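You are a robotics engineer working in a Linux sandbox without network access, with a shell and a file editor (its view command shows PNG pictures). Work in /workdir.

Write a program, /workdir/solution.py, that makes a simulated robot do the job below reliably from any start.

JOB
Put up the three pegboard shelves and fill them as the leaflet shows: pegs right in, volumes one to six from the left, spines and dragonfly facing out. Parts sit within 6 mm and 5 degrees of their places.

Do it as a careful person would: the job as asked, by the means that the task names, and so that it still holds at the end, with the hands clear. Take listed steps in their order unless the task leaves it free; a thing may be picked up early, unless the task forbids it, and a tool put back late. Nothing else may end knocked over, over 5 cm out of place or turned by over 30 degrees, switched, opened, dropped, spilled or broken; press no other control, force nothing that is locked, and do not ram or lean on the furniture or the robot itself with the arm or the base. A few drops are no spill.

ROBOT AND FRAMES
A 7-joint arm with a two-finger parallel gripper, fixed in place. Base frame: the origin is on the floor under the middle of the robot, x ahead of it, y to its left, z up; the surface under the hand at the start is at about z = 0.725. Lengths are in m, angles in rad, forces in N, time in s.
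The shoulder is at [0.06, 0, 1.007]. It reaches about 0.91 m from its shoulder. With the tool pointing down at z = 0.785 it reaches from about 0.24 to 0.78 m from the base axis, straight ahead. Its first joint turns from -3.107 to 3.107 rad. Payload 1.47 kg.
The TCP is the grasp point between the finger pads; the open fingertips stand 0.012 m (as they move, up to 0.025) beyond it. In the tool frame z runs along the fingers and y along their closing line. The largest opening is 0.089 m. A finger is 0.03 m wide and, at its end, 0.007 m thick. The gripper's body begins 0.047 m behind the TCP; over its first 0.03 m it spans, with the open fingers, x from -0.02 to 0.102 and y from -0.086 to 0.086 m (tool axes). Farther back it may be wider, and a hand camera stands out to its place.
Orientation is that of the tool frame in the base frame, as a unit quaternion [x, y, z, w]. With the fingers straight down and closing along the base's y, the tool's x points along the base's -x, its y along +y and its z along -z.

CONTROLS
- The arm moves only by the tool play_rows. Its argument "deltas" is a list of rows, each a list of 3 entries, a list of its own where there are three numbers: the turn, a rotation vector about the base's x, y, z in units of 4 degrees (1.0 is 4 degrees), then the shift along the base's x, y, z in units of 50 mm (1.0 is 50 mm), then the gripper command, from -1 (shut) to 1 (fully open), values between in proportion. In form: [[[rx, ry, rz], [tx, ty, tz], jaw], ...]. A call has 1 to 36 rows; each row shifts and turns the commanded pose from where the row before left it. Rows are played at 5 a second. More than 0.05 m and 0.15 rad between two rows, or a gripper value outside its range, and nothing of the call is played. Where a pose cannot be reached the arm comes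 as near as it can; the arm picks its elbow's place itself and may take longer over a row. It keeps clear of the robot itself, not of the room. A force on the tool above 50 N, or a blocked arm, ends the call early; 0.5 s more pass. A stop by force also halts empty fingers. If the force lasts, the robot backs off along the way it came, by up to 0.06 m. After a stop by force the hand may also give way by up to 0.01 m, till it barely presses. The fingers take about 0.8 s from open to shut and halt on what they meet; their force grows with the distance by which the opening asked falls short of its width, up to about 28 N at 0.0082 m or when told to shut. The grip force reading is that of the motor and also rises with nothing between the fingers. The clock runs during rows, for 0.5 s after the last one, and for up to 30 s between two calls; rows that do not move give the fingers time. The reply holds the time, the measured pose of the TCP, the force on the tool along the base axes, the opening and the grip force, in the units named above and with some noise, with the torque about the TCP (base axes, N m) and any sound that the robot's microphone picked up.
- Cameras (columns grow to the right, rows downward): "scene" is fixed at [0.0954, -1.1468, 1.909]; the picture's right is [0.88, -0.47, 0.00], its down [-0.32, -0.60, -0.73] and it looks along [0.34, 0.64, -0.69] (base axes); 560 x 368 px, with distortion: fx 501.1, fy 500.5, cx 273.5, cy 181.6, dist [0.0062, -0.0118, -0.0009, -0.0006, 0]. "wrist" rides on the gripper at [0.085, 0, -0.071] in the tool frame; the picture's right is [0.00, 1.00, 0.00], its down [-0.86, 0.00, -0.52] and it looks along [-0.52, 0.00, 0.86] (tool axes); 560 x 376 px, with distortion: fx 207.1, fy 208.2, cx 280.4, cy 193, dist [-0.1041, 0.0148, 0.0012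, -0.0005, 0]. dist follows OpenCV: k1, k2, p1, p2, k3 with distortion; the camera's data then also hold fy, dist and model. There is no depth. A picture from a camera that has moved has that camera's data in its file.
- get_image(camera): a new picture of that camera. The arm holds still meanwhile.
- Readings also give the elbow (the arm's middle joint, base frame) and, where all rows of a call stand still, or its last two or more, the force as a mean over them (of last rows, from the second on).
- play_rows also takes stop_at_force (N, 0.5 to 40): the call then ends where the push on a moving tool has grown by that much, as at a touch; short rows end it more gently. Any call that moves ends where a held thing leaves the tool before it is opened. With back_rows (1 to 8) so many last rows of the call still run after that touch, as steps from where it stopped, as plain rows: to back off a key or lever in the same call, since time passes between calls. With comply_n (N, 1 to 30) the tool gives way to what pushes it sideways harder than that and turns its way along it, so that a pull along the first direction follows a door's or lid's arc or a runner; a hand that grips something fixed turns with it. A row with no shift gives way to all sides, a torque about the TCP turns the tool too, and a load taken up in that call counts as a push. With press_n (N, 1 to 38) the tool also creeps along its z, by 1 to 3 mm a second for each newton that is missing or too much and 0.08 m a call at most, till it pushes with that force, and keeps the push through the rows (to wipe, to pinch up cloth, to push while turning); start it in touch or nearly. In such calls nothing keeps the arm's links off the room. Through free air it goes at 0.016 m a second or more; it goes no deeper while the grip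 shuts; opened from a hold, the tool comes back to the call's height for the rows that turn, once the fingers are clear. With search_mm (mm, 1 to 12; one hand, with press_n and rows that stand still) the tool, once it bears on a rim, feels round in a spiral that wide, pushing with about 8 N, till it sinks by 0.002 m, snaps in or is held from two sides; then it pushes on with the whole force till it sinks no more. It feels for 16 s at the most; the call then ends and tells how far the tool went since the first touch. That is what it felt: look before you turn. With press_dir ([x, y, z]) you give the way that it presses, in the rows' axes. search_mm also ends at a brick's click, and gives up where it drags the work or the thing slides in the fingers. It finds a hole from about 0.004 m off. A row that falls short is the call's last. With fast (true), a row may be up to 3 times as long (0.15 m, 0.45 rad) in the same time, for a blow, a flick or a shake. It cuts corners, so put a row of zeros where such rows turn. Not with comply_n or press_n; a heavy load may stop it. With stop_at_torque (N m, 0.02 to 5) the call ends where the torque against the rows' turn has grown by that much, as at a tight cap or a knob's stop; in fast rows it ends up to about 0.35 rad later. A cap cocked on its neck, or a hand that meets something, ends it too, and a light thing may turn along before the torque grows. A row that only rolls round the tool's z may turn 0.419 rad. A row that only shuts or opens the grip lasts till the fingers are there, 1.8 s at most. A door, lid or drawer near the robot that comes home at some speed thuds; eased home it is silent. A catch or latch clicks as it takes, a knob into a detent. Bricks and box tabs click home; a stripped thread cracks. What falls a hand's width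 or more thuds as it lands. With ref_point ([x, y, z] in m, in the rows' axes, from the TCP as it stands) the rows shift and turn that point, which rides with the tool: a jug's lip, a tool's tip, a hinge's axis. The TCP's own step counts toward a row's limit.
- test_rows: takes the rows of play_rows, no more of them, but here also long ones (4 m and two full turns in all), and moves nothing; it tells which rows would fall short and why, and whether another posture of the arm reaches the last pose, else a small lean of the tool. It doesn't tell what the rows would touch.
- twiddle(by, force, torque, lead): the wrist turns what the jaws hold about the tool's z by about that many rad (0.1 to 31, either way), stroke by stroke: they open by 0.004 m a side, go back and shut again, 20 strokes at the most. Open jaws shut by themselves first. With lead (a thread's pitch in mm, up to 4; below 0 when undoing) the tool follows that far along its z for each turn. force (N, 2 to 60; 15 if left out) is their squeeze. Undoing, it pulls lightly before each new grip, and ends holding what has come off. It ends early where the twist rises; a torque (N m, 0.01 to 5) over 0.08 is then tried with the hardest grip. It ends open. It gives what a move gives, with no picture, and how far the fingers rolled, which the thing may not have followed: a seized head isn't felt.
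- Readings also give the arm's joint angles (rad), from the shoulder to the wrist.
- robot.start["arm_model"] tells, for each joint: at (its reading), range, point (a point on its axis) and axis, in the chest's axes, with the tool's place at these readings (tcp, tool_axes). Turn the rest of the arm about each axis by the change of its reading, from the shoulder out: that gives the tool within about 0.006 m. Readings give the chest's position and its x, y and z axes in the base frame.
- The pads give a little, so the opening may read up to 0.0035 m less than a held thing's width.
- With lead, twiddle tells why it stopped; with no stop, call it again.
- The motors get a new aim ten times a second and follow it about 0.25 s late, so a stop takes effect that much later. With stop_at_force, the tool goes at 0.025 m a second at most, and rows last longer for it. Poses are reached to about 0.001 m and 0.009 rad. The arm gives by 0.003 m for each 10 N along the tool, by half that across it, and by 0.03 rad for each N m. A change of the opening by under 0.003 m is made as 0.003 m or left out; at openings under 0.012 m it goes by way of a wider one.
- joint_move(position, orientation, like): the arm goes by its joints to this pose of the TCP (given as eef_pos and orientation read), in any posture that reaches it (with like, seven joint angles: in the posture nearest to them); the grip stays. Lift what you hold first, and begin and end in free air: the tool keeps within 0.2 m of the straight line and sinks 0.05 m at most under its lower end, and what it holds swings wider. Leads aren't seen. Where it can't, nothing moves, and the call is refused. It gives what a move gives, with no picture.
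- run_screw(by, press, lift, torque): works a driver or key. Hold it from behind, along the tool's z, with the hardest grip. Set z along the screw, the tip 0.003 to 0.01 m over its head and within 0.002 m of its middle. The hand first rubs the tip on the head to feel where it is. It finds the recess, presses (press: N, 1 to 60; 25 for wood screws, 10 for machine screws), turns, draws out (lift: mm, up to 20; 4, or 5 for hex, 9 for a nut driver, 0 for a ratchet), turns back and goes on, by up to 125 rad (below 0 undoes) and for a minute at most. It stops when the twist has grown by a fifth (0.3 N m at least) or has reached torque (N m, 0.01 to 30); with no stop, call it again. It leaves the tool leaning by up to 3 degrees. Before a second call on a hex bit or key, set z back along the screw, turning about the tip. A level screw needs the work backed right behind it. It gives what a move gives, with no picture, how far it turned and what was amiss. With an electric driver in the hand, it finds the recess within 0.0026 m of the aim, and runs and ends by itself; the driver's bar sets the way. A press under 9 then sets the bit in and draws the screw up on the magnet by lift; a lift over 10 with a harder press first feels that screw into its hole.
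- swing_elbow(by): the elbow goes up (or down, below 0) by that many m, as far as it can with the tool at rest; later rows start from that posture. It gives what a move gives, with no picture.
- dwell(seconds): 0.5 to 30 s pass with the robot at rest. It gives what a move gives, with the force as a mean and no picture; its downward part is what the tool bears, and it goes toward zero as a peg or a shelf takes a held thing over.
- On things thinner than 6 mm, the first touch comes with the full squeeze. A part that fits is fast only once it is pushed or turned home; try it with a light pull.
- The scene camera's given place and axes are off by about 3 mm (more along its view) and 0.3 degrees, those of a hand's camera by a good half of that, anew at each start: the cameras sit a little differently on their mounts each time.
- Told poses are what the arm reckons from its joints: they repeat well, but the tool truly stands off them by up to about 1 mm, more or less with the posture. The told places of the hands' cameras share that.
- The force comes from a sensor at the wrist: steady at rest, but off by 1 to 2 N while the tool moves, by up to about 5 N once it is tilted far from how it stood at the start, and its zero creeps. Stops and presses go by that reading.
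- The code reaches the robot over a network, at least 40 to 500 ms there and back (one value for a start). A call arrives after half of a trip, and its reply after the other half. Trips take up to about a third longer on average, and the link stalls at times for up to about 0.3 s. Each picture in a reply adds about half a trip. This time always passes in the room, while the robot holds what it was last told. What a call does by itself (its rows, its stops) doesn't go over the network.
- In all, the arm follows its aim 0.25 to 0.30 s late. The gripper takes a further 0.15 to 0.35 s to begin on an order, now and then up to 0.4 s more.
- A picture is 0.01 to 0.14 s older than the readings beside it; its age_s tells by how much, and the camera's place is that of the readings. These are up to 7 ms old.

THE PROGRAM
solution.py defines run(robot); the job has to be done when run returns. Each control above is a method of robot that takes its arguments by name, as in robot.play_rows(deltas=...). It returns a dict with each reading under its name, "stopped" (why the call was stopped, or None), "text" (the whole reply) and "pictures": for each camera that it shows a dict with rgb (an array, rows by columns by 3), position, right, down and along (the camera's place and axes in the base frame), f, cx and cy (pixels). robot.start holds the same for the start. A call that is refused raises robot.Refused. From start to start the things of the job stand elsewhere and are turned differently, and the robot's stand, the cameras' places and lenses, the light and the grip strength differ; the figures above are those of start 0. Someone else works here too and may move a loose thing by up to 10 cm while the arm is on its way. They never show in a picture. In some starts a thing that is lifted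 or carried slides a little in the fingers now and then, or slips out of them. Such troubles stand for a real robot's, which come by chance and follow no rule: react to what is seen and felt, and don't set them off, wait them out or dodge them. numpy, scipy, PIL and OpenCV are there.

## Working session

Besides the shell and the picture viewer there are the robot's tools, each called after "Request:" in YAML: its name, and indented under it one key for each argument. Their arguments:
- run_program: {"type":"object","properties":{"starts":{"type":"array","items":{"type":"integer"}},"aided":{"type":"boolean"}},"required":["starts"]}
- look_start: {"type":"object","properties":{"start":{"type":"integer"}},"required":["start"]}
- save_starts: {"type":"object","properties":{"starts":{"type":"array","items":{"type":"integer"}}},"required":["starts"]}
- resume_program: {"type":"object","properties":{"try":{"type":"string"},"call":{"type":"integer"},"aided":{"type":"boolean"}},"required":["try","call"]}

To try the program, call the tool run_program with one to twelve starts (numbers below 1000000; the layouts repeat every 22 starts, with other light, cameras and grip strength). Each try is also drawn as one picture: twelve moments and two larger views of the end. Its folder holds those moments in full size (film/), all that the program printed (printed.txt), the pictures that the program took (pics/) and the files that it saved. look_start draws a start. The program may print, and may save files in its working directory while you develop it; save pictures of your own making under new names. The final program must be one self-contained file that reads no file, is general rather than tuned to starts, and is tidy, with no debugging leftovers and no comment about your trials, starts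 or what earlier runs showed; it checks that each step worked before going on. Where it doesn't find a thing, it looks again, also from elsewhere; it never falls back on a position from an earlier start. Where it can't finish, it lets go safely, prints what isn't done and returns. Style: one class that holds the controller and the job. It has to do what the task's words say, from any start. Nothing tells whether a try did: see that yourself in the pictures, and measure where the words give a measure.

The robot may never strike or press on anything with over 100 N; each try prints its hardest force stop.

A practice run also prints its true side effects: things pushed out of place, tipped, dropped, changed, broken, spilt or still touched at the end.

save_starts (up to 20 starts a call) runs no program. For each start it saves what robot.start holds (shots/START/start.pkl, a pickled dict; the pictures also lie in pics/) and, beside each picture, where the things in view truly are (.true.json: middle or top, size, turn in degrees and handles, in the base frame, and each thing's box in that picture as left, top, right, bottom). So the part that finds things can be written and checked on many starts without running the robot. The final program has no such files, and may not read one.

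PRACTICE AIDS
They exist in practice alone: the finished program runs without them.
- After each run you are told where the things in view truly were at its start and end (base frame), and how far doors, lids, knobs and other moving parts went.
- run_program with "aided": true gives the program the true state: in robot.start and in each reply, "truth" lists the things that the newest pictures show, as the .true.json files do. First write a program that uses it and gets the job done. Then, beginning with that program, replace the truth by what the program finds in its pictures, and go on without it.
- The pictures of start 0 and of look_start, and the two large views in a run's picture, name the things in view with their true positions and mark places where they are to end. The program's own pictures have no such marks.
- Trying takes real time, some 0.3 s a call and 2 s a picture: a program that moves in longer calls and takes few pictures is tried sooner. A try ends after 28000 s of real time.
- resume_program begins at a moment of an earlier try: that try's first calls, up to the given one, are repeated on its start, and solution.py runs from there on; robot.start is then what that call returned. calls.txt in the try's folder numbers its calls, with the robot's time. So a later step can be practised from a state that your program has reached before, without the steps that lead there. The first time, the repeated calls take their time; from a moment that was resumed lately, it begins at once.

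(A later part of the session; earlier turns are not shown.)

```bash
cd /workdir && sed -n 338,510p src/a_head.py
```

```text
    'long board': [(EZ, 16, {(x, y, 0): abs(y) / 25 + 0.3 for x in (-20, 20) for y in (-30, 0, 30)})],
    'book': [(EY, 22, {(x, 0, z): abs(x) / 50 + {0: 0, 42: 0.6, 65: 3}[abs(z)]
                       for x in (-26, 0, 26) for z in (-42, 0, 42, 65)})],
    'bookend': [(EX, 48, {(0, -4, -12): 0, (0, -5, 8): 0.7}), (EY, 39, {(0, -1, -14): 0.7, (0, -2, 4): 2})],
    'frame': [(EY, 68, {(0, 0, 0): 0, (0, 0, 22): 0.4, (0, 0, -22): 0.4}),
              (EX, 22, {(0, 0, 0): 0, (0, 0, 22): 0.4, (0, -22, 22): 1, (0, 22, 22): 1})],
    'vase': [(EY, 23, {(0, 0, 39): 0.3}), (EY, 46, {(0, 0, -12): 0.6})],
    'plant': [(EY, 48, {(0, 0, -4): 0})],
}
# How far, in degrees and either way, the closing fingers may turn and tip a part that cannot be taken square.
TWISTS = {'book': ((12, 0), (24, 0), (20, 12), (28, 22)), 'bookend': ((14, 0), (26, 0)), 'frame': ((12, 0), (24, 0))}
# Where a part is set down when the fingers have no room at its place, to be pushed home from there:
# mm toward the pegboard, mm along its own y, and the cost.
STANDOFFS = {'book': ((-34, 0, 3), (-42, 0, 4)), 'bookend': ((0, 30, 3), (-20, 30, 5))}
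# By how much the fingers open wider than a part: if there is room, and where there is little.
ROOMS = (0.016, 0.010, 0.006)
# Where, in turn, a peg's tip feels for its hole: to the left and up.
PECKS = np.vstack([(0, 0), circle(2.6, 4)[[3, 1, 0, 2]], circle(5, 10)]) * MM
# Turns about its own z that leave a part looking the same.
SYMMETRY = {'peg': 2, 'short board': 2, 'long board': 2, 'vase': 18, 'plant': 18}
# The directions that can point down when a part rests on a level surface.
STANCES = dict.fromkeys(KINDS, (-EZ, EZ, -EX, EX, -EY, EY)) | {
    'peg': (-EZ,), 'bookend': (-EZ, -EY, -EX, EX, unit(EY + 0.28 * EZ)), 'vase': (-EZ, EX, unit(EX + 0.2 * EZ)),
    'plant': (-EZ, unit(EX - 0.12 * EZ))}
# The stances by way of which a fallen part is stood up, by their cost.
STOPOVERS = {'book': {9: (EX, -EX), 18: (EZ,)}, 'frame': {9: (EX, EY, -EY), 18: (EZ, -EX)}, 'bookend': {9: (-EY, EX, -EX)}}
# The turns, in degrees, with which a thing may be put on a free spot, and their costs.
ANY_YAW = {yaw: abs(yaw) / 180 for yaw in range(-135, 181, 45)}
# The top edges of the pegboard's feet, against which a lying slab can be tipped up; x points over the foot.
KERBS = [shift(-0.162, y * MM, 0.008) @ turn(EZ * yaw * DEG) for y, yaw in ((135, -90), (95, 90), (-95, -90), (-135, 90))]
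# How the tool may lean and be rolled, in degrees, as it drags a thing by its top and as it shoves one by its rim.
DRAG_LEANS = ((0, 0), (20, 0), (0, 180), (20, 180), (40, 0), (55, 0), (48, 90), (48, -90), (68, 0), (60, 90), (60, -90))
SHOVE_LEANS = ((0, 0), (0, 180), (20, 0), (20, 180), (-25, 0), (-25, 180), (35, 0), (35, 180))
# The opening at which two fingertips move a lying slab, and the steps in which such a move is planned.
SPREAD = 0.046
STRIDE = 0.008
# Half turns that leave the box round a part as it is, and the parts whose outline they keep.
FLIPS = [np.eye(4)] + [turn(axis * np.pi) for axis in (EX, EY, EZ)]
SLABS = ('book', 'frame', 'short board', 'long board')
ROUND = ('vase', 'plant')
# The directions into which edges in space are sorted.
LINES = np.vstack([np.c_[circle(np.cos(rise * DEG), count), np.full(count, np.sin(rise * DEG))][:used]
                   for rise, count, used in ((0, 24, 12), (25, 14, 14), (52, 9, 9), (90, 1, 1))])
ALL_MOVES = np.diag([0.004] * 3 + [4 * DEG] * 3)
COVERS = {f'volume {k + 1}': np.log(colour) for k, colour in enumerate(
    ((45, 65, 125), (50, 95, 62), (145, 45, 45), (205, 195, 165), (35, 115, 115), (95, 62, 45)))}
PALE_VOLUME = 'volume 4'

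# The leaflet, step by step: name, kind, place of the middle in the pegboard's frame (mm), turn (degrees).
LEAFLET = (
    [(f'peg {k + 1}', 'peg', (-37.5, y, z), 0)
     for k, (y, z) in enumerate(((280, 165), (200, 165), (120, 85), (-120, 85), (-200, 245), (-280, 245)))]
    + [('long board', 'long board', (-53.5, 0, 97.5), 0), ('left board', 'short board', (-53.5, 240, 177.5), 0),
       ('right board', 'short board', (-53.5, -240, 257.5), 0), ('left bookend', 'bookend', (-53, 90, 145.5), 0)]
    + [(f'volume {k + 1}', 'book', (-53, 58 - 23.2 * k, 170.5), 0) for k in range(6)]
    + [('right bookend', 'bookend', (-53, -90, 145.5), 180), ('plant', 'plant', (-53.5, -240, 305.5), 0),
       ('frame', 'frame', (-38, 270, 229.5), 0), ('vase', 'vase', (-58.4, 200, 233), 0)])

HOLE_ROWS = 85 + 80 * np.arange(3)
HOLE_COLUMNS = 80 * np.arange(8) - 280
PEGBOARD_EDGES = np.vstack([outline(np.c_[np.zeros(12), circle(10.2, 12) + (y, z)], -EX)
                            for y in HOLE_COLUMNS for z in HOLE_ROWS])

# The fixed surroundings in the pegboard's frame: the pegboard, its two feet, the wall to its left
# with the window sill, the wall behind it, and the leaflet's easel.
FURNITURE = np.concatenate([
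    boxes_mm((0, 40, -320, 320, 0, 331), (-206, 0, 94, 136, 0, 8), (-206, 0, -136, -94, 0, 8),
             (-1500, 400, 494, 700, 0, 1200), (-1500, -375, 412, 500, 135, 195), (130, 400, -1200, 500, 0, 1200)),
    posed(shift(-0.125, 0, 0) @ turn(EY * 37 * DEG), boxes_mm((0, 120, -820, -315, 0, 330)))])
TABLE_TOP = boxes_mm((TABLE_EDGE / MM - 2, 400, -1500, 800, -125, 0))
# The room that parts may take up before they have been seen, and where a lost one may lie.
CLUTTER = boxes_mm((-620, 100, -600, 490, 0, 135))
LITTER = boxes_mm((-670, 0, -900, 490, 0, 35))
# What holds a peg or a board as it is handed out, in the part's frame.
HOLDERS = {'peg': boxes_mm((-47, -33, -27, 27, -21, -4), (33, 47, -27, 27, -21, -4)),
           'short board': boxes_mm(*[(26, 58.5, -17, 17, z, z + 13) for z in (-21, 8)]),
           'long board': boxes_mm(*[(26, 58.5, y - 17, y + 17, z, z + 13) for y in (-60, 60) for z in (-21, 8)])}
# Flat areas that have not the table's colour: the mat, and the floor beyond the table's front edge.
NOT_TABLE = boxes_mm((-620, 130, -1200, -508, 0, 3), (-1500, -612, -1200, 500, -2, 1))

# The robot's own stand, shoulder and post, and its links as (joint that carries it, joint at its origin,
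# joint axes that are its y and z, extent).
OWN_BASE = boxes_mm((-200, 190, -170, 170, 0, 745), (-30, 150, -90, 90, 745, 930), (-150, -65, 125, 215, 745, 1800))
ARM_LINKS = [(3, 3, 3, 4, (-60, 60, -100, 100, -60, 60)), (4, 4, 5, 4, (-52, 52, -52, 52, -330, -130)),
             (4, 4, 5, 4, (-48, 48, -92, 92, -130, 48)), (5, 4, 5, 6, (-122, 45, -48, 48, -70, 45))]
# How far, in m, a way through the air may be drawn up and in toward the robot.
DETOURS = ((0, 0), (0.03, 0.03), (0, 0.08), (0.07, 0.07), (0.03, 0.15), (0.12, 0.04), (0.12, 0.15), (0.2, 0.2))
# From where the table, a shelf and a single thing are looked at: degrees round them and from above.
TABLE_SIDES = ((-55, 35), (-55, 12), (0, 5), (55, 12), (55, 35), (0, 40))
SHELF_SIDES = ((-35, 30), (-20, 55), (0, 20), (20, 55), (35, 30))
CLOSE_SIDES = ((-50, 38), (0, 45), (50, 38))
SETBACKS = 30
HAND_MARGINS = np.array([1.5, 1.5, 2] * 2 + [4] * 8) * MM
CAMERA = np.array([0.085, 0, -0.071])


def hand_boxes(width):
    """The gripper in the tool frame at an opening: six finger boxes, then its body, then the camera."""
    w = width / MM / 2
    tip = np.interp(2 * w, (0, 22, 44, 66, 89), (25, 24.2, 22, 18, 12))
    wide = np.interp(2 * w, (0, 22, 44, 89), (50, 60, 70, 86))
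    fingers = [span for s in (-1, 1) for span in (
        (-15.5, 15.5, s * w, s * (w + 7.5), tip - 12, tip),
        (-15.5, 15.5, s * w, s * (w + 13), tip - 42, tip - 12),
        (-12, 12, s * (w + 1), s * (w + 20), -50, tip - 42))]
    return boxes_mm(*fingers, (-9, 9, -w - 33, w + 33, -60, tip - 55), (-9, 9, -wide, wide, -88, -52),
                    (-25, 25, -50, 50, -70, -47), (-37, 37, -50, 50, -155, -70), (-60, -37, -18, 18, -122, -84),
                    (-42, 42, -56, 42, -235, -155), (35, 90, -12, 12, -132, -95), (76, 107, -22, 22, -102, -66))


def foremost(T, way, width=0.0):
    """The middle of that part of the fingertips that leads as a tool turned like T goes one way, from the TCP."""
    tips = corners(boxes_mm((-15.5, 15.5, -7.5, 7.5, 0, 0))[0]) + EZ * (0.025 - 0.08 * width)
    tips = tips @ T[:3, :3].T
    return tips[tips @ way > (tips @ way).max() - 0.002].mean(0)


@functools.lru_cache(maxsize=None)
def downs(kind):
    """Directions in a part's frame that stand for all ways in which it can lean."""
    if kind == 'peg':
        return np.insert(circle(1, 48)[:13], 1, 0, axis=1)
    if kind in ROUND:
        return np.insert(circle(1, 36)[:19, ::-1], 0, 0, axis=1)
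    count = 500 if kind in SLABS else 220
    z, angle = np.linspace(-1, 1, count), np.arange(count) * np.pi * (3 - np.sqrt(5))
    found = np.c_[np.sqrt(1 - z * z)[:, None] * np.c_[np.cos(angle), np.sin(angle)], z]
    return found[(found[:, :2] >= 0).all(1)] if kind in SLABS else found


def body_gap(hold, kind):
    """How far the gripper's body stays off the box round the part that it holds."""
    return box_gaps(posed(hold.T, hand_boxes(hold.width)[7:]), KINDS[kind].box)[0]


@functools.lru_cache(maxsize=None)
def grasps(kind, final):
    """The final holds of a kind, or those and its pinches from all sides, each as deep as the gripper allows."""
    found = [hold for hold in FINAL_GRASPS[kind] if body_gap(hold, kind) > 0.003]
    for line, width, middles in () if final else PINCHES[kind]:
        for middle, angle, roll in itertools.product(middles, np.arange(0, 360, 15) * DEG, (0, np.pi)):
            T = shift(np.array(middle) * MM) @ turn(line * angle) @ turn(np.cross(EY, line) * np.pi / 2) @ turn(EZ * roll)
            holds = (Record(T=T @ shift(z=-PAD - back), width=width * MM, cost=middles[middle] + 15 * back)
                     for back in np.arange(0, 0.021 if middle != (0, 0, 0) or width > 30 else 0.04, 0.004))
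            found += itertools.islice((hold for hold in holds if body_gap(hold, kind) > 0.009), 1)
    return found


@functools.lru_cache(maxsize=None)
def scoops(kind):
    """The ways to take a lying slab by a free rim: one finger goes under the rim and lifts it before the two shut.

    up: the face that lies uppermost. entry: the tool's pose at the rim. lean: how the slab is moved by the lifting.
    """
    half, found = KINDS[kind].half, []
    thick = 2 * half.min()
    sides, overlaps = (0, -0.5, 0.5, -1, 1), (0.026, 0.019, 0.013)
    for up, into, side, overlap, roll in itertools.product(AXES, AXES, sides, overlaps, (1, -1)):
        if 2 * half @ np.abs(up) > thick or up @ into:
            continue
        across, hinge = np.cross(up, into), (into - up) * half
        aside = side * min(half @ np.abs(across) - 0.014, 0.05)
        rim = (-into - up) * half + across * aside
        T = shift(rim + up * thick / 2 + into * (overlap - 0.024))
        T[:3, :3] = np.c_[across * roll, up * roll, into]
        hold = Record(T=T, width=thick)
        for angle in np.arange(0, 41, 10) * DEG:
            lean = shift(hinge) @ turn(across * angle) @ shift(-hinge)
            width = (overlap - 0.003) * np.tan(angle) + thick / np.cos(angle)
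            entry = moved(lean @ T, rim - carried(lean, rim) + lean[:3, :3] @ up * (width - thick) / 2)
            found.append(Record(hold=hold, up=up, entry=entry, lean=lean, width=width,
                                cost=0.1 / overlap - 3.4 + 40 * abs(aside) + angle))
    return found
```

```bash
cd /workdir && sed -n 1,80p src/b_init.py; cat src/j_job.py src/g_check.py
```

```text
class ShelfJob:
    """The arm's controller, the eye and the job itself. A step that fails raises RuntimeError."""

    def __init__(self, robot):
        self.robot = robot
        self.random = np.random.default_rng(0)
        self.mount = np.eye(4)
        self.cast = np.zeros(3)
        self.masks = {}
        self.board = None
        self.fixed = np.concatenate([boxes_mm((190, 1200, -1500, 800, 600, TABLE / MM)), OWN_BASE])
        self.things = []
        self.stuck = set()
        self.held = None
        self.doubt = None
        self.parkings = 0
        self.jaw = 1.0
        self.read_arm(robot.start)
        self.note(robot.start)
        self.planned = self.q

    # -------------------------------------------------------------- kinematics

    def read_arm(self, start):
        model = start['arm_model']
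        chest = np.eye(4)
        chest[:3] = np.c_[np.transpose(start['chest axes']), start['chest position']]
        self.joints_at, self.limits = np.array(model['at']), np.array(model['range']).T
        self.points = carried(chest, np.array(model['point']))
        self.axes = unit(np.array(model['axis']) @ chest[:3, :3].T)
        self.screws = np.zeros((7, 4, 4))
        self.screws[:, :3, :3] = np.cross(np.eye(3), self.axes[:, None])
        self.screws[:, :3, 3] = np.cross(self.points, self.axes)
        self.tool_at = chest @ shift(model['tcp']) @ turn(
            Rotation.from_matrix(np.transpose(model['tool_axes'])).as_rotvec())
        links = []
        for _, origin, y, z, span in ARM_LINKS:
            frame = shift(self.points[origin])
            frame[:3, :3] = np.c_[np.cross(self.axes[y], self.axes[z]), self.axes[y], self.axes[z]]
            links.append(posed(frame, boxes_mm(span)))
        self.link_boxes = links

    def chain(self, q):
        """The motion of each link for a stack of postures."""
        angle = (np.atleast_2d(q) - self.joints_at).T[..., None, None]
        steps = (np.eye(4) + np.sin(angle) * self.screws[:, None]
                 + (1 - np.cos(angle)) * (self.screws @ self.screws)[:, None])
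        return np.array(list(itertools.accumulate(steps, np.matmul)))

    def tool_of(self, q):
        return self.chain(q)[6] @ self.tool_at

    def jacobian(self, q):
        links = self.chain(q)
        tool = links[6] @ self.tool_at
        axes = np.einsum('jnab,jb->nja', links[..., :3, :3], self.axes)
        points = np.einsum('jnab,jb->nja', links[..., :3, :3], self.points) + links[..., :3, 3].swapaxes(0, 1)
        return tool, np.concatenate([np.cross(axes, tool[:, None, :3, 3] - points), LEVER * axes], 2).swapaxes(1, 2)

    def solve(self, T, q, rounds):
        """Steps a stack of postures toward a tool pose by the least joint motion; tells which got there."""
        for _ in range(rounds + 1):
            tool, J = self.jacobian(q)
            miss = np.c_[T[:3, 3] - tool[:, :3, 3],
                         LEVER * Rotation.from_matrix(T[:3, :3] @ tool[:, :3, :3].swapaxes(1, 2)).as_rotvec()]
            there = np.linalg.norm(miss, axis=1) < 0.0005
            if there.all():
                break
            step = (J.swapaxes(1, 2) @ np.linalg.solve(J @ J.swapaxes(1, 2) + 1e-4 * np.eye(6), miss[..., None]))[..., 0]
            step *= np.minimum(1, 0.4 / (np.abs(step).max(1, keepdims=True) + 1e-9))
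            q = np.clip(q + step, self.limits[0] + 0.04, self.limits[1] - 0.04)
        return q, there

    def strain(self, q):
        """A cost for postures near a joint's end, near a singularity or with the elbow swung far out."""
        room = np.minimum(q - self.limits[0], self.limits[1] - q)
        weakest = np.linalg.svd(self.jacobian(q)[1], compute_uv=False)[:, -1]
        return (6 * np.maximum(0.35 - room, 0).sum(1) + 40 * np.maximum(0.075 - weakest, 0)
                + 0.8 * np.maximum(np.abs(q[:, 2]) - 0.6, 0) + 2 * np.maximum(-0.9 - q[:, 1], 0))

    # --------------------------------------------------------------------- job

    def named(self, name):
        return next(thing for thing in self.things if thing.name == name)

    def clear_way(self, options, waiting=(), keep_free=()):
        """Sets aside whatever stands in the options' paths; gives the names of what could not be moved."""
        keep_free = (*keep_free, self.room_for(*options))
        return {name for name in sorted(set().union(*(option.blockers for option in options)))
                if not self.set_aside(self.named(name), waiting=waiting, keep_free=keep_free)}

    def transfer(self, thing, planner, waiting=(), keep_free=(), plan=None):
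        """Clears the way for a plan and carries it out; false if the planner has none that can be cleared."""
        stuck = set(waiting)
        for _ in range(8):
            self.stuck = stuck
            plan, self.stuck = plan or planner(), set()
            self.log('plan', thing.name, plan and (plan.blockers, round(float(plan.cost), 1), plan.place.T[:2, 3].round(3).tolist(), 'aside' * plan.place.spare, (twist_between(np.eye(4), plan.pick.lean)[3:] / DEG).round().tolist(), plan.pick.style, plan.place.T[2, :3].round().tolist(), round(float(plan.pick.opening - plan.pick.hold.width), 3), (plan.pick.hold.T[:3, 3] * 1000).round().tolist(), plan.pick.path[2][:3, 2].round(2).tolist()))  #D
            if plan is None:
                break
            if not plan.blockers:
                self.checkpoint(thing.name)  #D
                self.pick_up(thing, plan)
                self.put_down(thing, plan.place, plan.targets)
                return True
            stuck |= self.clear_way([plan], (*waiting, thing.name), keep_free)
            plan = None
        return False

    def set_aside(self, thing, for_regrip=False, waiting=(), keep_free=()):
        """Stands a thing on a free spot, and first whatever is in the way of that."""
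        for _ in range(8):
            if self.transfer(thing, lambda: self.plan_aside(thing, for_regrip, keep_free), waiting, keep_free):
                return True
            if thing.T[2, 2] > 0.99 and not thing.unsure or not (
                    self.transfer(thing, lambda: self.plan_relay(thing, keep_free), waiting, keep_free)
                    or self.work_loose(thing, waiting, keep_free)):
                break
        return False

    def work_loose(self, thing, waiting, keep_free):
        """Tips up, shoves or drags a fallen thing that cannot be pinched; false if none of these can be done."""
        stuck = set(waiting)
        for _ in range(6):
            self.stuck = stuck
            plan, self.stuck = self.plan_tip(thing) or self.plan_shift(thing) or self.plan_drag(thing), set()
            self.log('loose', thing.name, plan and plan.act.__name__, plan and (plan.blockers, round(plan.cost, 1)))  #D
            if plan is None:
                break
            if not plan.blockers:
                self.checkpoint('loose ' + thing.name)  #D
                self.planned, thing.unsure = plan.q, True
                thing.vain.append(plan.path[2])
                plan.act(thing, plan)
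                return True
            stuck |= self.clear_way([plan], (*waiting, thing.name), (*keep_free, plan.room))
        return False

    def bring(self, thing):
        """Takes a thing toward its place: straight there, or to a free spot where it can be taken better."""
        plan = self.plan_final(thing)
        if plan and thing.movable and len(plan.pick.blockers - plan.place.blockers) > 1:
            regrip = self.plan_aside(thing, True)
            if regrip and not regrip.blockers:
                return self.transfer(thing, None, plan=regrip)
        return (plan and self.transfer(thing, lambda: self.plan_final(thing), plan=plan)) or self.set_aside(thing, True)

    def nudge(self, thing):
        """Pushes a thing that stands near its place toward it; false if that is not the way to correct it."""
        miss = self.misplacement(thing)
        x, y, z = miss[:3]
        if (thing.kind in ('frame', 'vase', 'plant') or not -0.05 < x < 0.005 or abs(z) > 0.005
                or abs(y) > (0.035 if thing.kind in STANDOFFS else 0.005) or np.linalg.norm(miss[3:]) > 12 * DEG):
            return False
        if (thing.kind in STANDOFFS and abs(y) > (0.003 if x > -0.004 else 0.0045)
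                and self.push(thing, self.on_board(thing.goal, x=x), -np.sign(y) * EY)):
            return True
        return (x < -0.002 or thing.kind == 'peg') and self.push(thing, self.on_board(thing.goal, y=y), EX)

    def advance(self, thing):
        """Does the next thing that brings a part nearer to its place, and looks at the outcome."""
        near = self.fault(thing) < 1
        if not (self.nudge(thing) or self.bring(thing) or near):
            self.doubt, thing.setbacks, thing.cornered = thing.T[:3, 3], thing.setbacks + 5, True
            raise RuntimeError(f'there is no way to take the {thing.name} to its place')
        thing.tries += near
        if thing.kind != 'peg' and self.shelved(thing, thing.T):
            self.inspect(thing)

    def hardship(self, things, planner):
        """What a planner's plan would cost, apart from clearing its way, with the things already in their places."""
        bare = self.fixed
        self.fixed = np.concatenate([bare] + [posed(thing.goal, thing.shape.box) for thing in things])
        plan, self.fixed = planner(), bare
        return plan.cost - 10 * len(plan.blockers) - plan.targets[0].cost * plan.place.spare if plan else np.inf

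    def clear_shelf_room(self):
        """Moves away what stands where the shelves will be, or so near that it could not be reached later."""
        parts = [thing for thing in self.things if thing.kind in HOLDERS]
        room = np.concatenate([posed(part.goal, part.shape.box) for part in parts if part.kind != 'peg'])
        room[:, 3, 2] = 0.3
        for thing in self.things:
            gap = box_gaps(posed(thing.T, thing.shape.box), room, 0.15).min() if thing.movable else 1
            if gap < 0.04 or gap < 0.15 and self.hardship(parts, lambda: self.plan_aside(thing)) > 12:
                self.set_aside(thing)

    def free_long_board(self):
        """Stands the long board aside if the pegs would shut it off."""
        board, pegs = self.named('long board'), [thing for thing in self.things if thing.kind == 'peg']
        if self.hardship(pegs, lambda: self.plan_final(board)) > 8:
            plans = [self.plan_final(peg) for peg in pegs if not peg.placed and peg.T is not None]
            self.set_aside(board, for_regrip=True, keep_free=[self.room_for(plan) for plan in plans if plan])

    def park(self, thing):
        """Puts the held thing on a free spot near by, in whatever stance it can; a peg goes back where it was."""
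        T = self.T @ thing.grip
        home = [Record(T=thing.last, cost=0.0, spare=True)] * (thing.kind == 'peg')
        hanging = self.free_spots(thing, attitude(-T[2, :3]), ANY_YAW, count=4)
        for spots in (home, *(spots for _, spots in self.spare_targets(thing)), hanging):
            spots.sort(key=lambda spot: spot.cost + 5 * np.linalg.norm((spot.T - T)[:2, 3]))
            place = self.choose_place(thing, spots)
            if place:
                return self.put_down(thing, place, spots)
        raise RuntimeError(f'there is no free spot for the {thing.name}')

    def review(self):
        """Looks at each shelf once more; whatever is no longer in its place has to be done again."""
        self.set_jaws(OPENING)
        for shelf in self.shelves():
            load = [thing for thing in self.things if thing.kind not in HOLDERS and thing.placed
                    and np.allclose(self.floor_under(thing.T[:3, 3]), shelf.T @ shift(z=0.008))]
            views = self.views_of(shelf.T[:3, 3] + 0.06 * EZ, 0.25, ((-25, 25), (25, 25)), heading(self.board))
            for thing in load if views else ():
                fit = self.refit(thing, views)
                if fit.count > 100 and fit.score < 0.25:
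                    self.lose(thing, thing.T)
                elif np.linalg.norm((fit.T - thing.T)[:3, 3]) > 0.002 or self.fault(thing) > 0.8:
                    self.inspect(thing)

    def step(self):
        """Does the most urgent piece of work; false if there is none left."""
        open_things = [thing for thing in self.things if not thing.placed and thing.setbacks < SETBACKS]
        given_up = any(thing.kind in HOLDERS and not thing.placed and thing.setbacks >= SETBACKS for thing in self.things)
        lost = [thing for thing in open_things if thing.T is None]
        if self.held:
            self.parkings += 1
            (self.park if self.parkings < 5 else self.let_go)(self.held)
            return True
        doubt, self.doubt, self.parkings = self.doubt, None, 0
        if given_up or not open_things:
            return False
        thing = (lost + open_things)[0]
        thing.setbacks += 1
        if lost:
            self.seek(thing)
        elif doubt is not None:
            self.look_over(self.haunts(doubt)[0][0])
            for other in open_things:
                if other.faint:
                    self.lose(other, other.last)
        else:
            for later in itertools.takewhile(lambda other: other is not thing, self.things[::-1]):
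                later.movable |= later.T is not None and (later.kind not in HOLDERS or thing.cornered and not later.placed)
            if thing.name == 'peg 1':
                self.clear_shelf_room()
            if thing.name == 'peg 5' and not self.shelved(thing, thing.T) and not self.named('long board').movable:
                self.free_long_board()
            self.advance(thing)
        return True

    def attempt(self, action):
        """Runs an action. After a setback it says what happened, gets the hand into free air and gives true."""
        try:
            return action()
        except Exception as trouble:
            print(trouble)
            self.log('TROUBLE', trouble, '' if isinstance(trouble, RuntimeError) else __import__('traceback').format_exc())  #D
            if self.T[2, 3] < TABLE + 0.25:
                self.rise(0.04)
            return True

    def work(self):
        """Does the job, looks it over, mends what needs it, and withdraws the hand."""
        for _ in range(3):
            if self.board is None:
                self.attempt(self.survey)
        for _ in range(3):
            while self.attempt(self.step):
                pass
            self.attempt(self.review)
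            if all(thing.placed for thing in self.things):
                break
        self.attempt(lambda: self.go_to_start([shift(0.4, 0, 1.16) @ slant(30 * DEG)]))
        done = [thing.name for thing in self.things if thing.placed]
        undone = [name for name, *_ in LEAFLET if name not in done]
        print('Not done: ' + ', '.join(undone) if undone else 'All parts are in their places.')
    # ----------------------------------------------------------- checks by eye

    @staticmethod
    def lose(thing, T):
        """Notes that a thing has to be looked for, and near which pose."""
        thing.T, thing.last, thing.placed, thing.movable = None, T, False, False

    def refit(self, thing, views, reach=0.008, angle=5 * DEG, T=None):
        """Fits a thing anew on its support, near where it is thought to be."""
        T = thing.T if T is None else T
        is_round = SYMMETRY.get(thing.kind, 1) > 2 and T[2, 2] > 0.99
        fit = self.fit(thing.shape.edges, T, views, self.world(thing).boxes[1:],
                       self.flat_moves(reach, 0 if is_round else angle))
        self.log('refit', thing.name, len(views), reach, (twist_between(T, fit.T) * ([1000] * 3 + [57.3] * 3)).round(1), round(fit.score, 2), round(fit.count), self.truly(fit.T, thing))  #D
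        return fit

    def confirm(self, thing, views):
        """Refits a thing; false if the newest view does not show it at about that pose."""
        fit = self.refit(thing, views, 0.011)
        close, wide = (self.refit(thing, views[-1:], *span, fit.T) for span in ((0.002, DEG), (0.022, 12 * DEG)))
        if close.score < min(0.22, 0.004 * close.count) or wide.score > close.score + 0.15:
            return False
        thing.T = fit.T
        return True

    def views_of(self, point, distance, sides, bearing=None):
        """Pictures of a point from each side (degrees round it and from above), or as near to that as the arm gets."""
        bearing, views = np.arctan2(point[1], point[0]) if bearing is None else bearing, []
        for side, slope in sides:
            for share, lower, more in ((1, 0, 0), (1, 15, 0.03), (0.5, 0, 0.05), (0.5, 25, 0.08)):
                yaw = bearing + side * share * DEG
                eye = point - slant((slope + lower) * DEG, yaw)[:3, 2] * (distance + more)
                view = self.look_from(eye, slope + lower + 20, yaw / DEG)
                if view:
                    views.append(view)
                    break
        return views

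    def misplacement(self, thing):
        """The shift and turn of a thing from its place, along the pegboard's axes."""
        return (twist_between(thing.goal, thing.T).reshape(2, 3) @ self.board[:3, :3]).ravel()

    def fault(self, thing):
        """How much of the tolerance a thing's misplacement uses up."""
        miss = self.misplacement(thing)
        return max(np.linalg.norm(miss[:3]) / 0.006, np.linalg.norm(miss[3:]) / (5 * DEG))

    def inspect(self, thing):
        """Measures a thing at the pegboard from two sides, and notes whether it is in its place."""
        middle = thing.T[:3, 3]
        views = self.views_of(middle, 0.2 + 0.3 * thing.shape.half.max(), ((-18, 30), (18, 30)), heading(self.board))
        if views and not self.confirm(thing, views):
            self.lose(thing, thing.T)
            raise RuntimeError(f'the {thing.name} does not stand where it was left')
        thing.placed = self.fault(thing) < min(0.55 + 0.1 * thing.tries, 0.95)
        self.log('INSPECT', thing.name, (self.misplacement(thing) * ([1000] * 3 + [57.3] * 3)).round(1), thing.placed, self.truly(thing.goal, thing))  #D

    def fingers(self):
        return posed(self.T, hand_boxes(self.width + 0.003)[:6])

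    def finger_play(self):
        """The small twists of a held thing that come of the fingers' give."""
        pad, (across, closing, along) = carried(self.T, PAD * EZ), self.T[:3, :3].T
        arm = carried(self.T, self.held.grip[:3, 3]) - pad
        return np.array([np.r_[closing * 0.0005, 0, 0, 0]]
                        + [np.r_[np.cross(axis, arm), axis] * 0.5 * DEG for axis in (across, along)])

    def learn_grip(self):
        """Finds where the thing just gripped sits along the pads, and notes the edges that it shows there."""
        thing, closing, self.held_edges = self.held, self.T[:3, 1], None
        if thing.kind == 'plant':
            return
        views, edges, T = [self.look()], thing.shape.edges, self.T @ thing.grip
        ends = edges[np.abs(edges[:, 3:6] @ T[:3, :3].T @ closing) > 0.7]
        level = np.r_[unit(np.cross(closing, EZ)), 0, 0, 0][None]
        close, wide = (self.fit(ends, T, views, self.fingers(), level * reach) for reach in (0.002, 0.012))
        if wide.score > max(0.3, close.score + 0.08):
            T = wide.T
        elif close.score > 0.2:
            T = close.T
        self.log('learn', thing.name, (twist_between(self.T @ thing.grip, T)[:3] * 1000).round(1), round(close.score, 2), round(wide.score, 2), self.truly(T, thing))  #D
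        thing.grip, self.held_down = inverse(self.T) @ T, -self.T[2, :3]
        moves = np.pad(self.T[:3, :3].T * 0.002, ((0, 0), (0, 3)))
        shown = self.fit(edges, T, views, self.fingers(), moves, self.finger_play()).T
        peaks = self.edge_peaks(edges, shown, views[0], self.fingers(), 0.003)
        if peaks:
            value = peaks.value * np.exp(-0.5 * (peaks.place / 1.5) ** 2)
            place = np.take_along_axis(peaks.place, value.argmax(1)[:, None], 1)
            edges = edges.copy()
            edges[peaks.index, :3] += (peaks.pull * place / (peaks.pull ** 2).sum(1, keepdims=True)) @ shown[:3, :3]
            edges[:, :3] = carried(inverse(T) @ shown, edges[:, :3])
            self.held_edges = np.delete(edges, peaks.index[value.max(1) < 0.15], 0)

    def slid_pose(self, views, down):
        """Where views that share the tool's pose show the held thing, if clearly not where it was; else None.

        Its weight can only make it slide down and swing toward hanging.
        """
        T, pad = self.T @ self.held.grip, carried(self.T, PAD * EZ)
        arm = T[:3, 3] - pad
        closing = self.T[:3, 1] * (1 if np.cross(arm, down) @ self.T[:3, 1] > 0 else -1)
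        hanging = np.arctan2(np.cross(arm, down) @ closing, arm @ down)

        def fit_from(slide, swing, scale):
            seed = shift(pad + down * slide) @ turn(closing * swing * DEG) @ shift(-pad) @ T
            moves = np.array([np.r_[down * 0.007, 0, 0, 0], np.r_[np.cross(down, closing) * (0.001 + 0.15 * slide), 0, 0, 0],
                              np.r_[np.cross(closing, seed[:3, 3] - pad), closing] * 7 * DEG])
            fit = self.fit(self.held_edges, seed, views, self.fingers(), moves * scale, self.finger_play())
            change = twist_between(T, fit.T).reshape(2, 3)
            swung = change[1] @ closing
            fit.T = twisted(T, np.r_[change[0] - closing * (change[0] @ closing), closing * swung])
            slid = carried(fit.T @ inverse(T), pad) - pad
            odd = np.linalg.norm(slid - down * max(slid @ down, 0)) - 0.2 * np.linalg.norm(slid)
            fit.merit = (fit.score - np.linalg.norm(slid) - 0.1 * abs(swung) - 100 * max(odd - 0.0015, 0)
                         - max(-swung - 0.1, 0) * min(np.linalg.norm(np.cross(arm, down)) / 0.01, 1))
            return fit

        still = fit_from(0, 0, 0.1)
        far = still.score < 0.35
        swings = [swing for swing in (0, -12, 12, -25, 25, 38, 51, 64)[:5 + 3 * far]
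                  if swing * DEG < max(hanging, 0.2) + 0.3]
        best = max((fit_from(slide, swing, 1) for slide in (0.004, 0.016, 0.028, 0.04, 0.052)[:3 + 2 * far]
                    for swing in swings), key=lambda fit: fit.merit)
        self.log('SLID' if best.merit > max(still.score + 0.06, 0.3) else 'grip', self.held.name, len(views), round(still.score, 2), round(best.score, 2), (twist_between(T, best.T) * ([1000] * 3 + [57.3] * 3)).round(), self.truly(T, self.held))  #D
        return best.T if best.merit > max(still.score + 0.06, 0.3) else None

    def follow_grip(self):
        """Looks whether the held thing has slid down or swung between the pads, and corrects its grip.

        A slide counts only if it also shows before another background.
        """
        if self.held_edges is None:
            return
        first, here = self.look(), self.T
        down, self.held_down = unit((self.held_down - here[2, :3]) * (1, 0, 1)), -here[2, :3]
        if self.slid_pose([first], here[:3, :3] @ down) is None:
            return
        self.rise(0.04)
        self.check_load()
        first.T, second = self.T @ inverse(here) @ first.T, self.look()
        newest, both = (self.slid_pose(views, self.T[:3, :3] @ down) for views in ([second], [first, second]))
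        if newest is not None:
            agreed = both is not None and np.linalg.norm(twist_between(newest, both) * (1, 1, 1, 0.06, 0.06, 0.06)) < 0.008
            self.held.grip = inverse(self.T) @ (both if agreed else newest)
        self.creep(here)
```

```bash
cd /workdir && cat src/h_handle.py; cat src/y_dev.py src/z_tail.py
```

```text
    # ---------------------------------------------------------------- handling

    def depth(self, A, B):
        """How far pose B lies beyond pose A toward the pegboard."""
        return (B[:3, 3] - A[:3, 3]) @ self.board[:3, 0]

    def check_load(self):
        """Raises if what was held has left the fingers."""
        thing = self.held
        if thing and (self.width < self.held_width - 0.006 or 'left the tool' in (self.stopped or '')):
            self.play([self.row()] * 6)
            self.held_width = self.width
            if self.width < 0.006:
                self.held = None
                self.lose(thing, self.T @ thing.grip)
                raise RuntimeError(f'the {thing.name} slipped out of the fingers')

    def carry(self, *path, **options):
        arrived, reason = self.move(*path, **options), self.stopped
        self.check_load()
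        if not arrived:
            raise RuntimeError(f'a move was {reason}')

    def feel(self, goal, force, step):
        """Moves toward a pose until the tool meets something; tells whether it did."""
        touched = not self.move(goal, step=step, stop_at_force=force) or np.linalg.norm((goal - self.T)[:3, 3]) > 0.004
        if touched and not self.stopped: self.log('SHORT', self.reply['text'][:400].replace('\n', ' '))  #D
        self.check_load()
        return touched

    def creep(self, goal):
        """Goes slowly to a pose that is close to other things; backs off and raises if the tool meets one."""
        start = self.T
        if self.feel(goal, 13, 0.005):
            self.doubt = self.T[:3, 3]
            self.carry(start, step=0.02)
            raise RuntimeError('something stood in the way')

    def sight_pick(self, thing, pick):
        """Goes down to just before a pick, with a look at the thing from afar and from near."""
        views = []
        for _ in range(2):
            views.append(self.look())
            if not self.confirm(thing, views):
                self.move(pick.path[0])
                self.lose(thing, thing.T)
                raise RuntimeError(f'the {thing.name} is not where it was')
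            near = self.pick_ways(thing, pick)[1][1]
            if len(views) == 1:
                self.creep(near)
            self.arrive(near)
        if thing.kind.endswith('board') and abs(thing.T[2, 2]) < 0.5:
            fits = [self.refit(thing, views, 0.002, DEG, thing.T @ turn(EX * angle)) for angle in (0, np.pi)]
            if fits[1].score > fits[0].score + 0.02:
                thing.T = fits[1].T
                self.move(pick.path[0])
                raise RuntimeError(f'the grooves of the {thing.name} are on its other face')

    def scoop(self, thing, pick, entry, at):
        """Brings the lower finger up to a slab's rim and lifts that in an arc, if the pick asks for it."""
        under = entry @ shift(y=np.sign(entry[2, 1]) * (pick.opening - pick.width) / 2)
        chord = (at - under)[:3, 3]
        bulge = entry[:3, 2] * (chord @ chord) / (16 * thing.shape.half.max())
        return np.allclose(entry, at, atol=0.002) or self.glide([under, moved(under, chord / 2 - bulge), at], 0.005)

    def pick_up(self, thing, plan):
        pick, self.planned = plan.pick, plan.q
        thing.vain.append(thing.T @ pick.entry)
        self.go_to_start(plan.path, thing)
        self.set_jaws(pick.opening)
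        self.sight_pick(thing, pick)
        loaded, (far, near, entry) = self.pick_ways(thing, pick)
        at = loaded[2]
        if not self.feel(entry, 8, 0.005) and self.arrive(entry) and self.scoop(thing, pick, entry, at):
            self.set_jaws(0)
            self.play([self.row()] * 2)
        if self.jaw > -1 or abs(self.width - pick.hold.width + 0.001) > 0.005:
            self.set_jaws(pick.opening)
            self.move(near, far)
            self.doubt, thing.misses = at[:3, 3], thing.misses + 1
            raise RuntimeError(f'the fingers did not get hold of the {thing.name}')
        thing.grip, thing.last = inverse(pick.hold.T), self.squared(thing.T, pick)
        thing.grip[[0, 2], 3] = (inverse(self.T) @ at @ thing.grip)[[0, 2], 3]
        self.held, self.held_width, thing.pinched, thing.placed, thing.movable = thing, self.width, self.width, False, True
        thing.vain, thing.misses, thing.faint = [], 0, False
        self.learn_grip()
        self.carry(loaded[1], step=0.012)
        self.carry(loaded[0])

    def lower(self, at):
        """Lowers the load until it stands, which is early if it has slid down unseen."""
        above = moved(at, z=0.006)
        if self.feel(above, 7, 0.003):
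            return self.T[2, 3] - at[2, 3] < 0.03
        self.arrive(above)
        return self.feel(moved(at, z=-0.012), 5, 0.001)

    def seat_peg(self, at):
        """Feeds the held peg into its hole, feeling round the hole's place where it meets the rim."""
        for y, z in PECKS:
            self.arrive(self.on_board(at, -0.042, y, z - 0.001))
            self.feel(self.on_board(self.T, x=0.016), 6, 0.002)
            self.log('peck', y, z, 36 + 1000 * self.depth(at, self.T))  #D
            if self.depth(at, self.T) > -0.029:
                self.feel(self.on_board(self.T, x=self.depth(self.T, at) + 0.002), 14, 0.003)
                self.log('peg depth', 36 + 1000 * self.depth(at, self.T))  #D
                return self.caught_sideways()
            self.move(self.on_board(self.T, x=-0.006))
        return False

    def caught_sideways(self):
        """Whether the held peg is in a hole, and has not just swung in the fingers."""
        middle = self.on_board(self.T, x=-0.004)
        self.carry(middle)
        caught = self.feel(self.on_board(middle, y=0.009), 5, 0.001)
        self.log('sideways', caught, (twist_between(middle, self.T)[:3] * 1000).round(1))  #D
        self.carry(middle)
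        return caught

    def lay_board(self, at):
        """Lays the held board on its pegs and slides it back to the pegboard."""
        laid = self.lower(self.on_board(at, x=-0.005))
        if laid:
            self.feel(self.on_board(self.T, x=0.011), 7, 0.001)
        return laid

    def choose_place(self, thing, targets):
        """The first of the targets to which rows can take the thing as it now sits in the fingers, or None."""
        hold, world = Record(T=inverse(thing.grip), width=self.width), self.world()
        for target in self.suiting(hold, targets)[:40]:
            place = Record(**vars(target), hold=hold)
            self.check_place(thing, place, world)
            if not place.blockers and any(self.rows_cost(route + place.path, world) < 7 for route in itertools.islice(
                    self.routes(self.T, place.path[0], self.airborne(), world), 3)):
                return place
        return None

    def approach(self, thing, place, targets):
        """Takes the held thing to just before a place, or before another of the targets if it slides on the way."""
        for stage in range(3 - place.spare):
            self.follow_grip()
            slid = np.linalg.norm(twist_between(inverse(place.hold.T), thing.grip) * (1, 1, 1, 0.06, 0.06, 0.06)) > 0.005
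            if slid:
                if stage == 2:
                    self.carry(place.path[0])
                place = self.choose_place(thing, targets)
            if place is None or not place.spare and abs(self.width - thing.pinched) > 0.006:
                raise RuntimeError(f'the {thing.name} cannot be put there as it is held')
            loaded, empty = self.ways(thing, place.T, place.T @ inverse(thing.grip))
            if stage == 0 or slid:
                self.go_to_start(loaded + empty[1::-1])
            if not place.spare and (stage == 1 or stage == 2 and slid):
                self.creep(loaded[1])
        return place, loaded, empty

    def put_down(self, thing, place, targets):
        """Takes the held thing to one of the targets and lets it go there."""
        place, (far, near, at), empty = self.approach(thing, place, targets)
        seat = {'peg': self.seat_peg, 'short board': self.lay_board, 'long board': self.lay_board}
        if place.spare:
            if not (self.feel(near, 13, 0.005) or self.lower(at) or self.stopped):
                self.feel(moved(at, z=-0.04), 5, 0.002)
        elif not seat.get(thing.kind, self.lower)(at):
            self.carry(near, far, step=0.02)
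            raise RuntimeError(f'the {thing.name} did not come to rest as it should')
        miss = twist_between(place.T, self.T @ thing.grip)
        self.log('released off', (miss * ([1000] * 3 + [57.3] * 3)).round(1))  #D
        thing.T, thing.movable, self.held = twisted(place.T, miss * (1, 1, 0, 0, 0, 1)), place.spare, None
        self.set_jaws(self.release_width(thing, max(place.hold.width, self.width)))
        self.carry(moved(empty[1], z=max(miss[2], 0)), empty[0], step=0.02)
        if place.spare and (thing.unsure or abs(miss[2]) > 0.005 or not self.confirm(thing, [self.look()])):
            self.remeasure(thing)
            thing.unsure = thing.T[2, 2] < 0.99

    def let_go(self, thing):
        """Lowers the load where it is until it rests on something, and opens the fingers."""
        self.held = None
        self.feel(moved(self.T, z=TABLE - self.T[2, 3]), 8, 0.005)
        self.lose(thing, self.T @ thing.grip)
        self.set_jaws(self.width + 0.02)
        self.move(self.T @ shift(z=-0.06), step=0.01)

    def drag(self, thing, plan):
        """Presses the fingertips on a thing and takes it along."""
        _, near, start, end = plan.path[:4]
        self.set_jaws(plan.opening)
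        self.go_to_start(plan.path, thing)
        self.creep(near)
        self.arrive(near)
        if self.feel(moved(start, z=-0.014), 5, 0.002):
            self.glide(self.wiggled(self.T, moved(end, (self.T - start)[:3, 3])), 0.008, press_n=5, press_dir=[0, 0, -1])
            thing.T = twisted(plan.T, twist_between(end, self.T) * (1, 1, 0, 0, 0, 0))
        self.carry(moved(self.T, z=0.012), step=0.008)
        self.carry(moved(self.T @ shift(z=-0.13), z=0.008))
        self.remeasure(thing)

    def shove(self, thing, plan):
        """Sets the fingertips down behind a lying slab and pushes it along."""
        _, near, behind, *steps, away = plan.path
        self.set_jaws(SPREAD)
        self.go_to_start(plan.path, thing)
        self.creep(near)
        self.creep(behind)
        self.glide(steps, 0.005, stop_at_force=12)
        short = (self.T - steps[-1])[:3, 3] * (1, 1, 0)
        thing.T = moved(plan.T, short)
        self.carry(moved(away, short), step=0.015)
        self.remeasure(thing)

    def tip_up(self, thing, plan):
        """Pushes a lying slab against a kerb and lifts its free end round that, until it stands."""
        arc = plan.arc
        self.set_jaws(0)
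        self.go_to_start(plan.path, thing)
        self.creep(plan.path[1])
        self.creep(plan.path[2])
        self.arrive(plan.path[2])
        if self.feel(moved(arc[0].T, arc[0].way * 0.008), 6, 0.002):
            offset = arc[0].way * ((self.T - arc[0].T)[:3, 3] @ arc[0].way)
            for before, after in zip(arc, arc[1:]):
                deeper = ((self.T - before.T)[:3, 3] - offset) @ before.way
                self.glide([moved(after.T, offset + after.way * deeper)], 0.007, press_n=8,
                           press_dir=unit(before.way + after.way).tolist())
                self.log('tip', round(deeper * 1000, 1), (offset * 1000).round(1), self.force)  #D
            thing.T = moved(plan.T, offset)
        self.carry(moved(self.T, z=0.01), step=0.001)
        self.carry(raised(moved(self.T, z=0.03), plan.path[0][2, 3]))
        self.remeasure(thing)

    def push(self, thing, T, way):
        """Pushes a thing along one of the pegboard's axes to a pose; false if the fingertips cannot get at it."""
        push = self.plan_push(thing, T, way)
        if push.blockers and None not in push.blockers:
            self.clear_way([push])
            push = self.plan_push(thing, T, way)
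        if push.blockers:
            return False
        far, near, at = push.path
        along = self.board[:3, :3] @ way
        self.set_jaws(0)
        self.go_to_start(push.path)
        self.creep(near)
        self.arrive(near)
        beyond = 0.012 if thing.kind == 'peg' else 0.0015 * (abs((T - thing.T)[:3, 3] @ along) < 0.006)
        touched = self.feel(moved(at, along * beyond), 12, 0.002 if thing.kind == 'peg' else 0.003)
        short = (at - self.T)[:3, 3] @ along
        self.log('pushed', thing.name, (twist_between(at, self.T) * ([1000] * 3 + [57.3] * 3)).round(1))  #D
        thing.T = moved(thing.T, along * ((T - thing.T)[:3, 3] @ along - max(short, 0)))
        self.carry(moved(self.T, -along * 0.015), far)
        if thing.kind == 'peg':
            thing.placed = touched and short < 0.004
            if not touched:
                self.lose(thing, thing.T)
                raise RuntimeError(f'the {thing.name} is not in its hole')
        return True
    def log(self, *words):  #D
        with open('log.txt', 'a') as file:  #D
            r = self.reply  #D
            if words[0] in ('play', 'swing'):  #D
                print('   ', r['time_s'], *words, r['eef_pos'], r['joint angles'], 'F', r['wrist_force'], 'w', r['gripper_width'], r['gripper_force'], r['stopped'] or '', file=file)  #D
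            else:  #D
                print(r['time_s'], *words, file=file)  #D
#D
    def checkpoint(self, label):  #D
        import pickle  #D
        state = {k: v for k, v in self.__dict__.items() if k not in ('robot', 'masks', 'reply', 'last_view', 'truth')}  #D
        with open('states.pkl', 'ab') as file:  #D
            pickle.dump((self.reply['time_s'], label, state), file)  #D
        self.log('CHECKPOINT', label)  #D
#D
    def truly(self, T, thing):  #D
        word = {'book': 'volume', 'short board': 'short', 'long board': 'long', 'plant': 'succul'}.get(thing.kind, thing.kind)  #D
        things = [t for t in getattr(self, 'truth', None) or [] if word in t['name']]  #D
        if not things:  #D
            return ''  #D
        t = min(things, key=lambda t: np.linalg.norm(np.array(t['centre']) - T[:3, 3]))  #D
        return 'truth %s %s yaw %s tilt %s' % (t['name'][:5], ((np.array(t['centre']) - T[:3, 3]) * 1000).round(1), round((t['yaw'] - heading(T) / DEG + 45) % 90 - 45), t.get('tilt'))  #D
#D
    def audit(self):  #D
        import pickle  #D
        with open('truths.pkl', 'ab') as file:  #D
            pickle.dump((self.reply['time_s'], self.width, self.truth), file)  #D
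        known = [(t, self.T @ t.grip if t is self.held else t.T) for t in self.things if t.T is not None]  #D
        seen = self.__dict__.setdefault('audited', set())  #D
        for t in self.truth or []:  #D
            word = {'book': 'volume', 'short board': 'short', 'long board': 'long', 'plant': 'succul'}  #D
            same = [(k, T) for k, T in known if word.get(k.kind, k.kind) in t['name']] or known  #D
            if same:  #D
                k, T = min(same, key=lambda e: np.linalg.norm(np.array(t['centre']) - e[1][:3, 3]))  #D
                off = ((np.array(t['centre']) - T[:3, 3]) * 1000).round()  #D
                key = (t['name'], tuple(np.round(t['centre'], 2)))  #D
                if np.linalg.norm(off) > (3.5 if k is self.held else 6) and key not in seen:  #D
                    seen.add(key)  #D
                    self.log('AUDIT', t['name'], t['centre'], t['yaw'], t.get('tilt'), 'nearest', k.name, off, 'HELD' * (k is self.held))  #D


def run(robot):
    np.set_printoptions(suppress=True, linewidth=200)  #D
    ShelfJob(robot).work()
```

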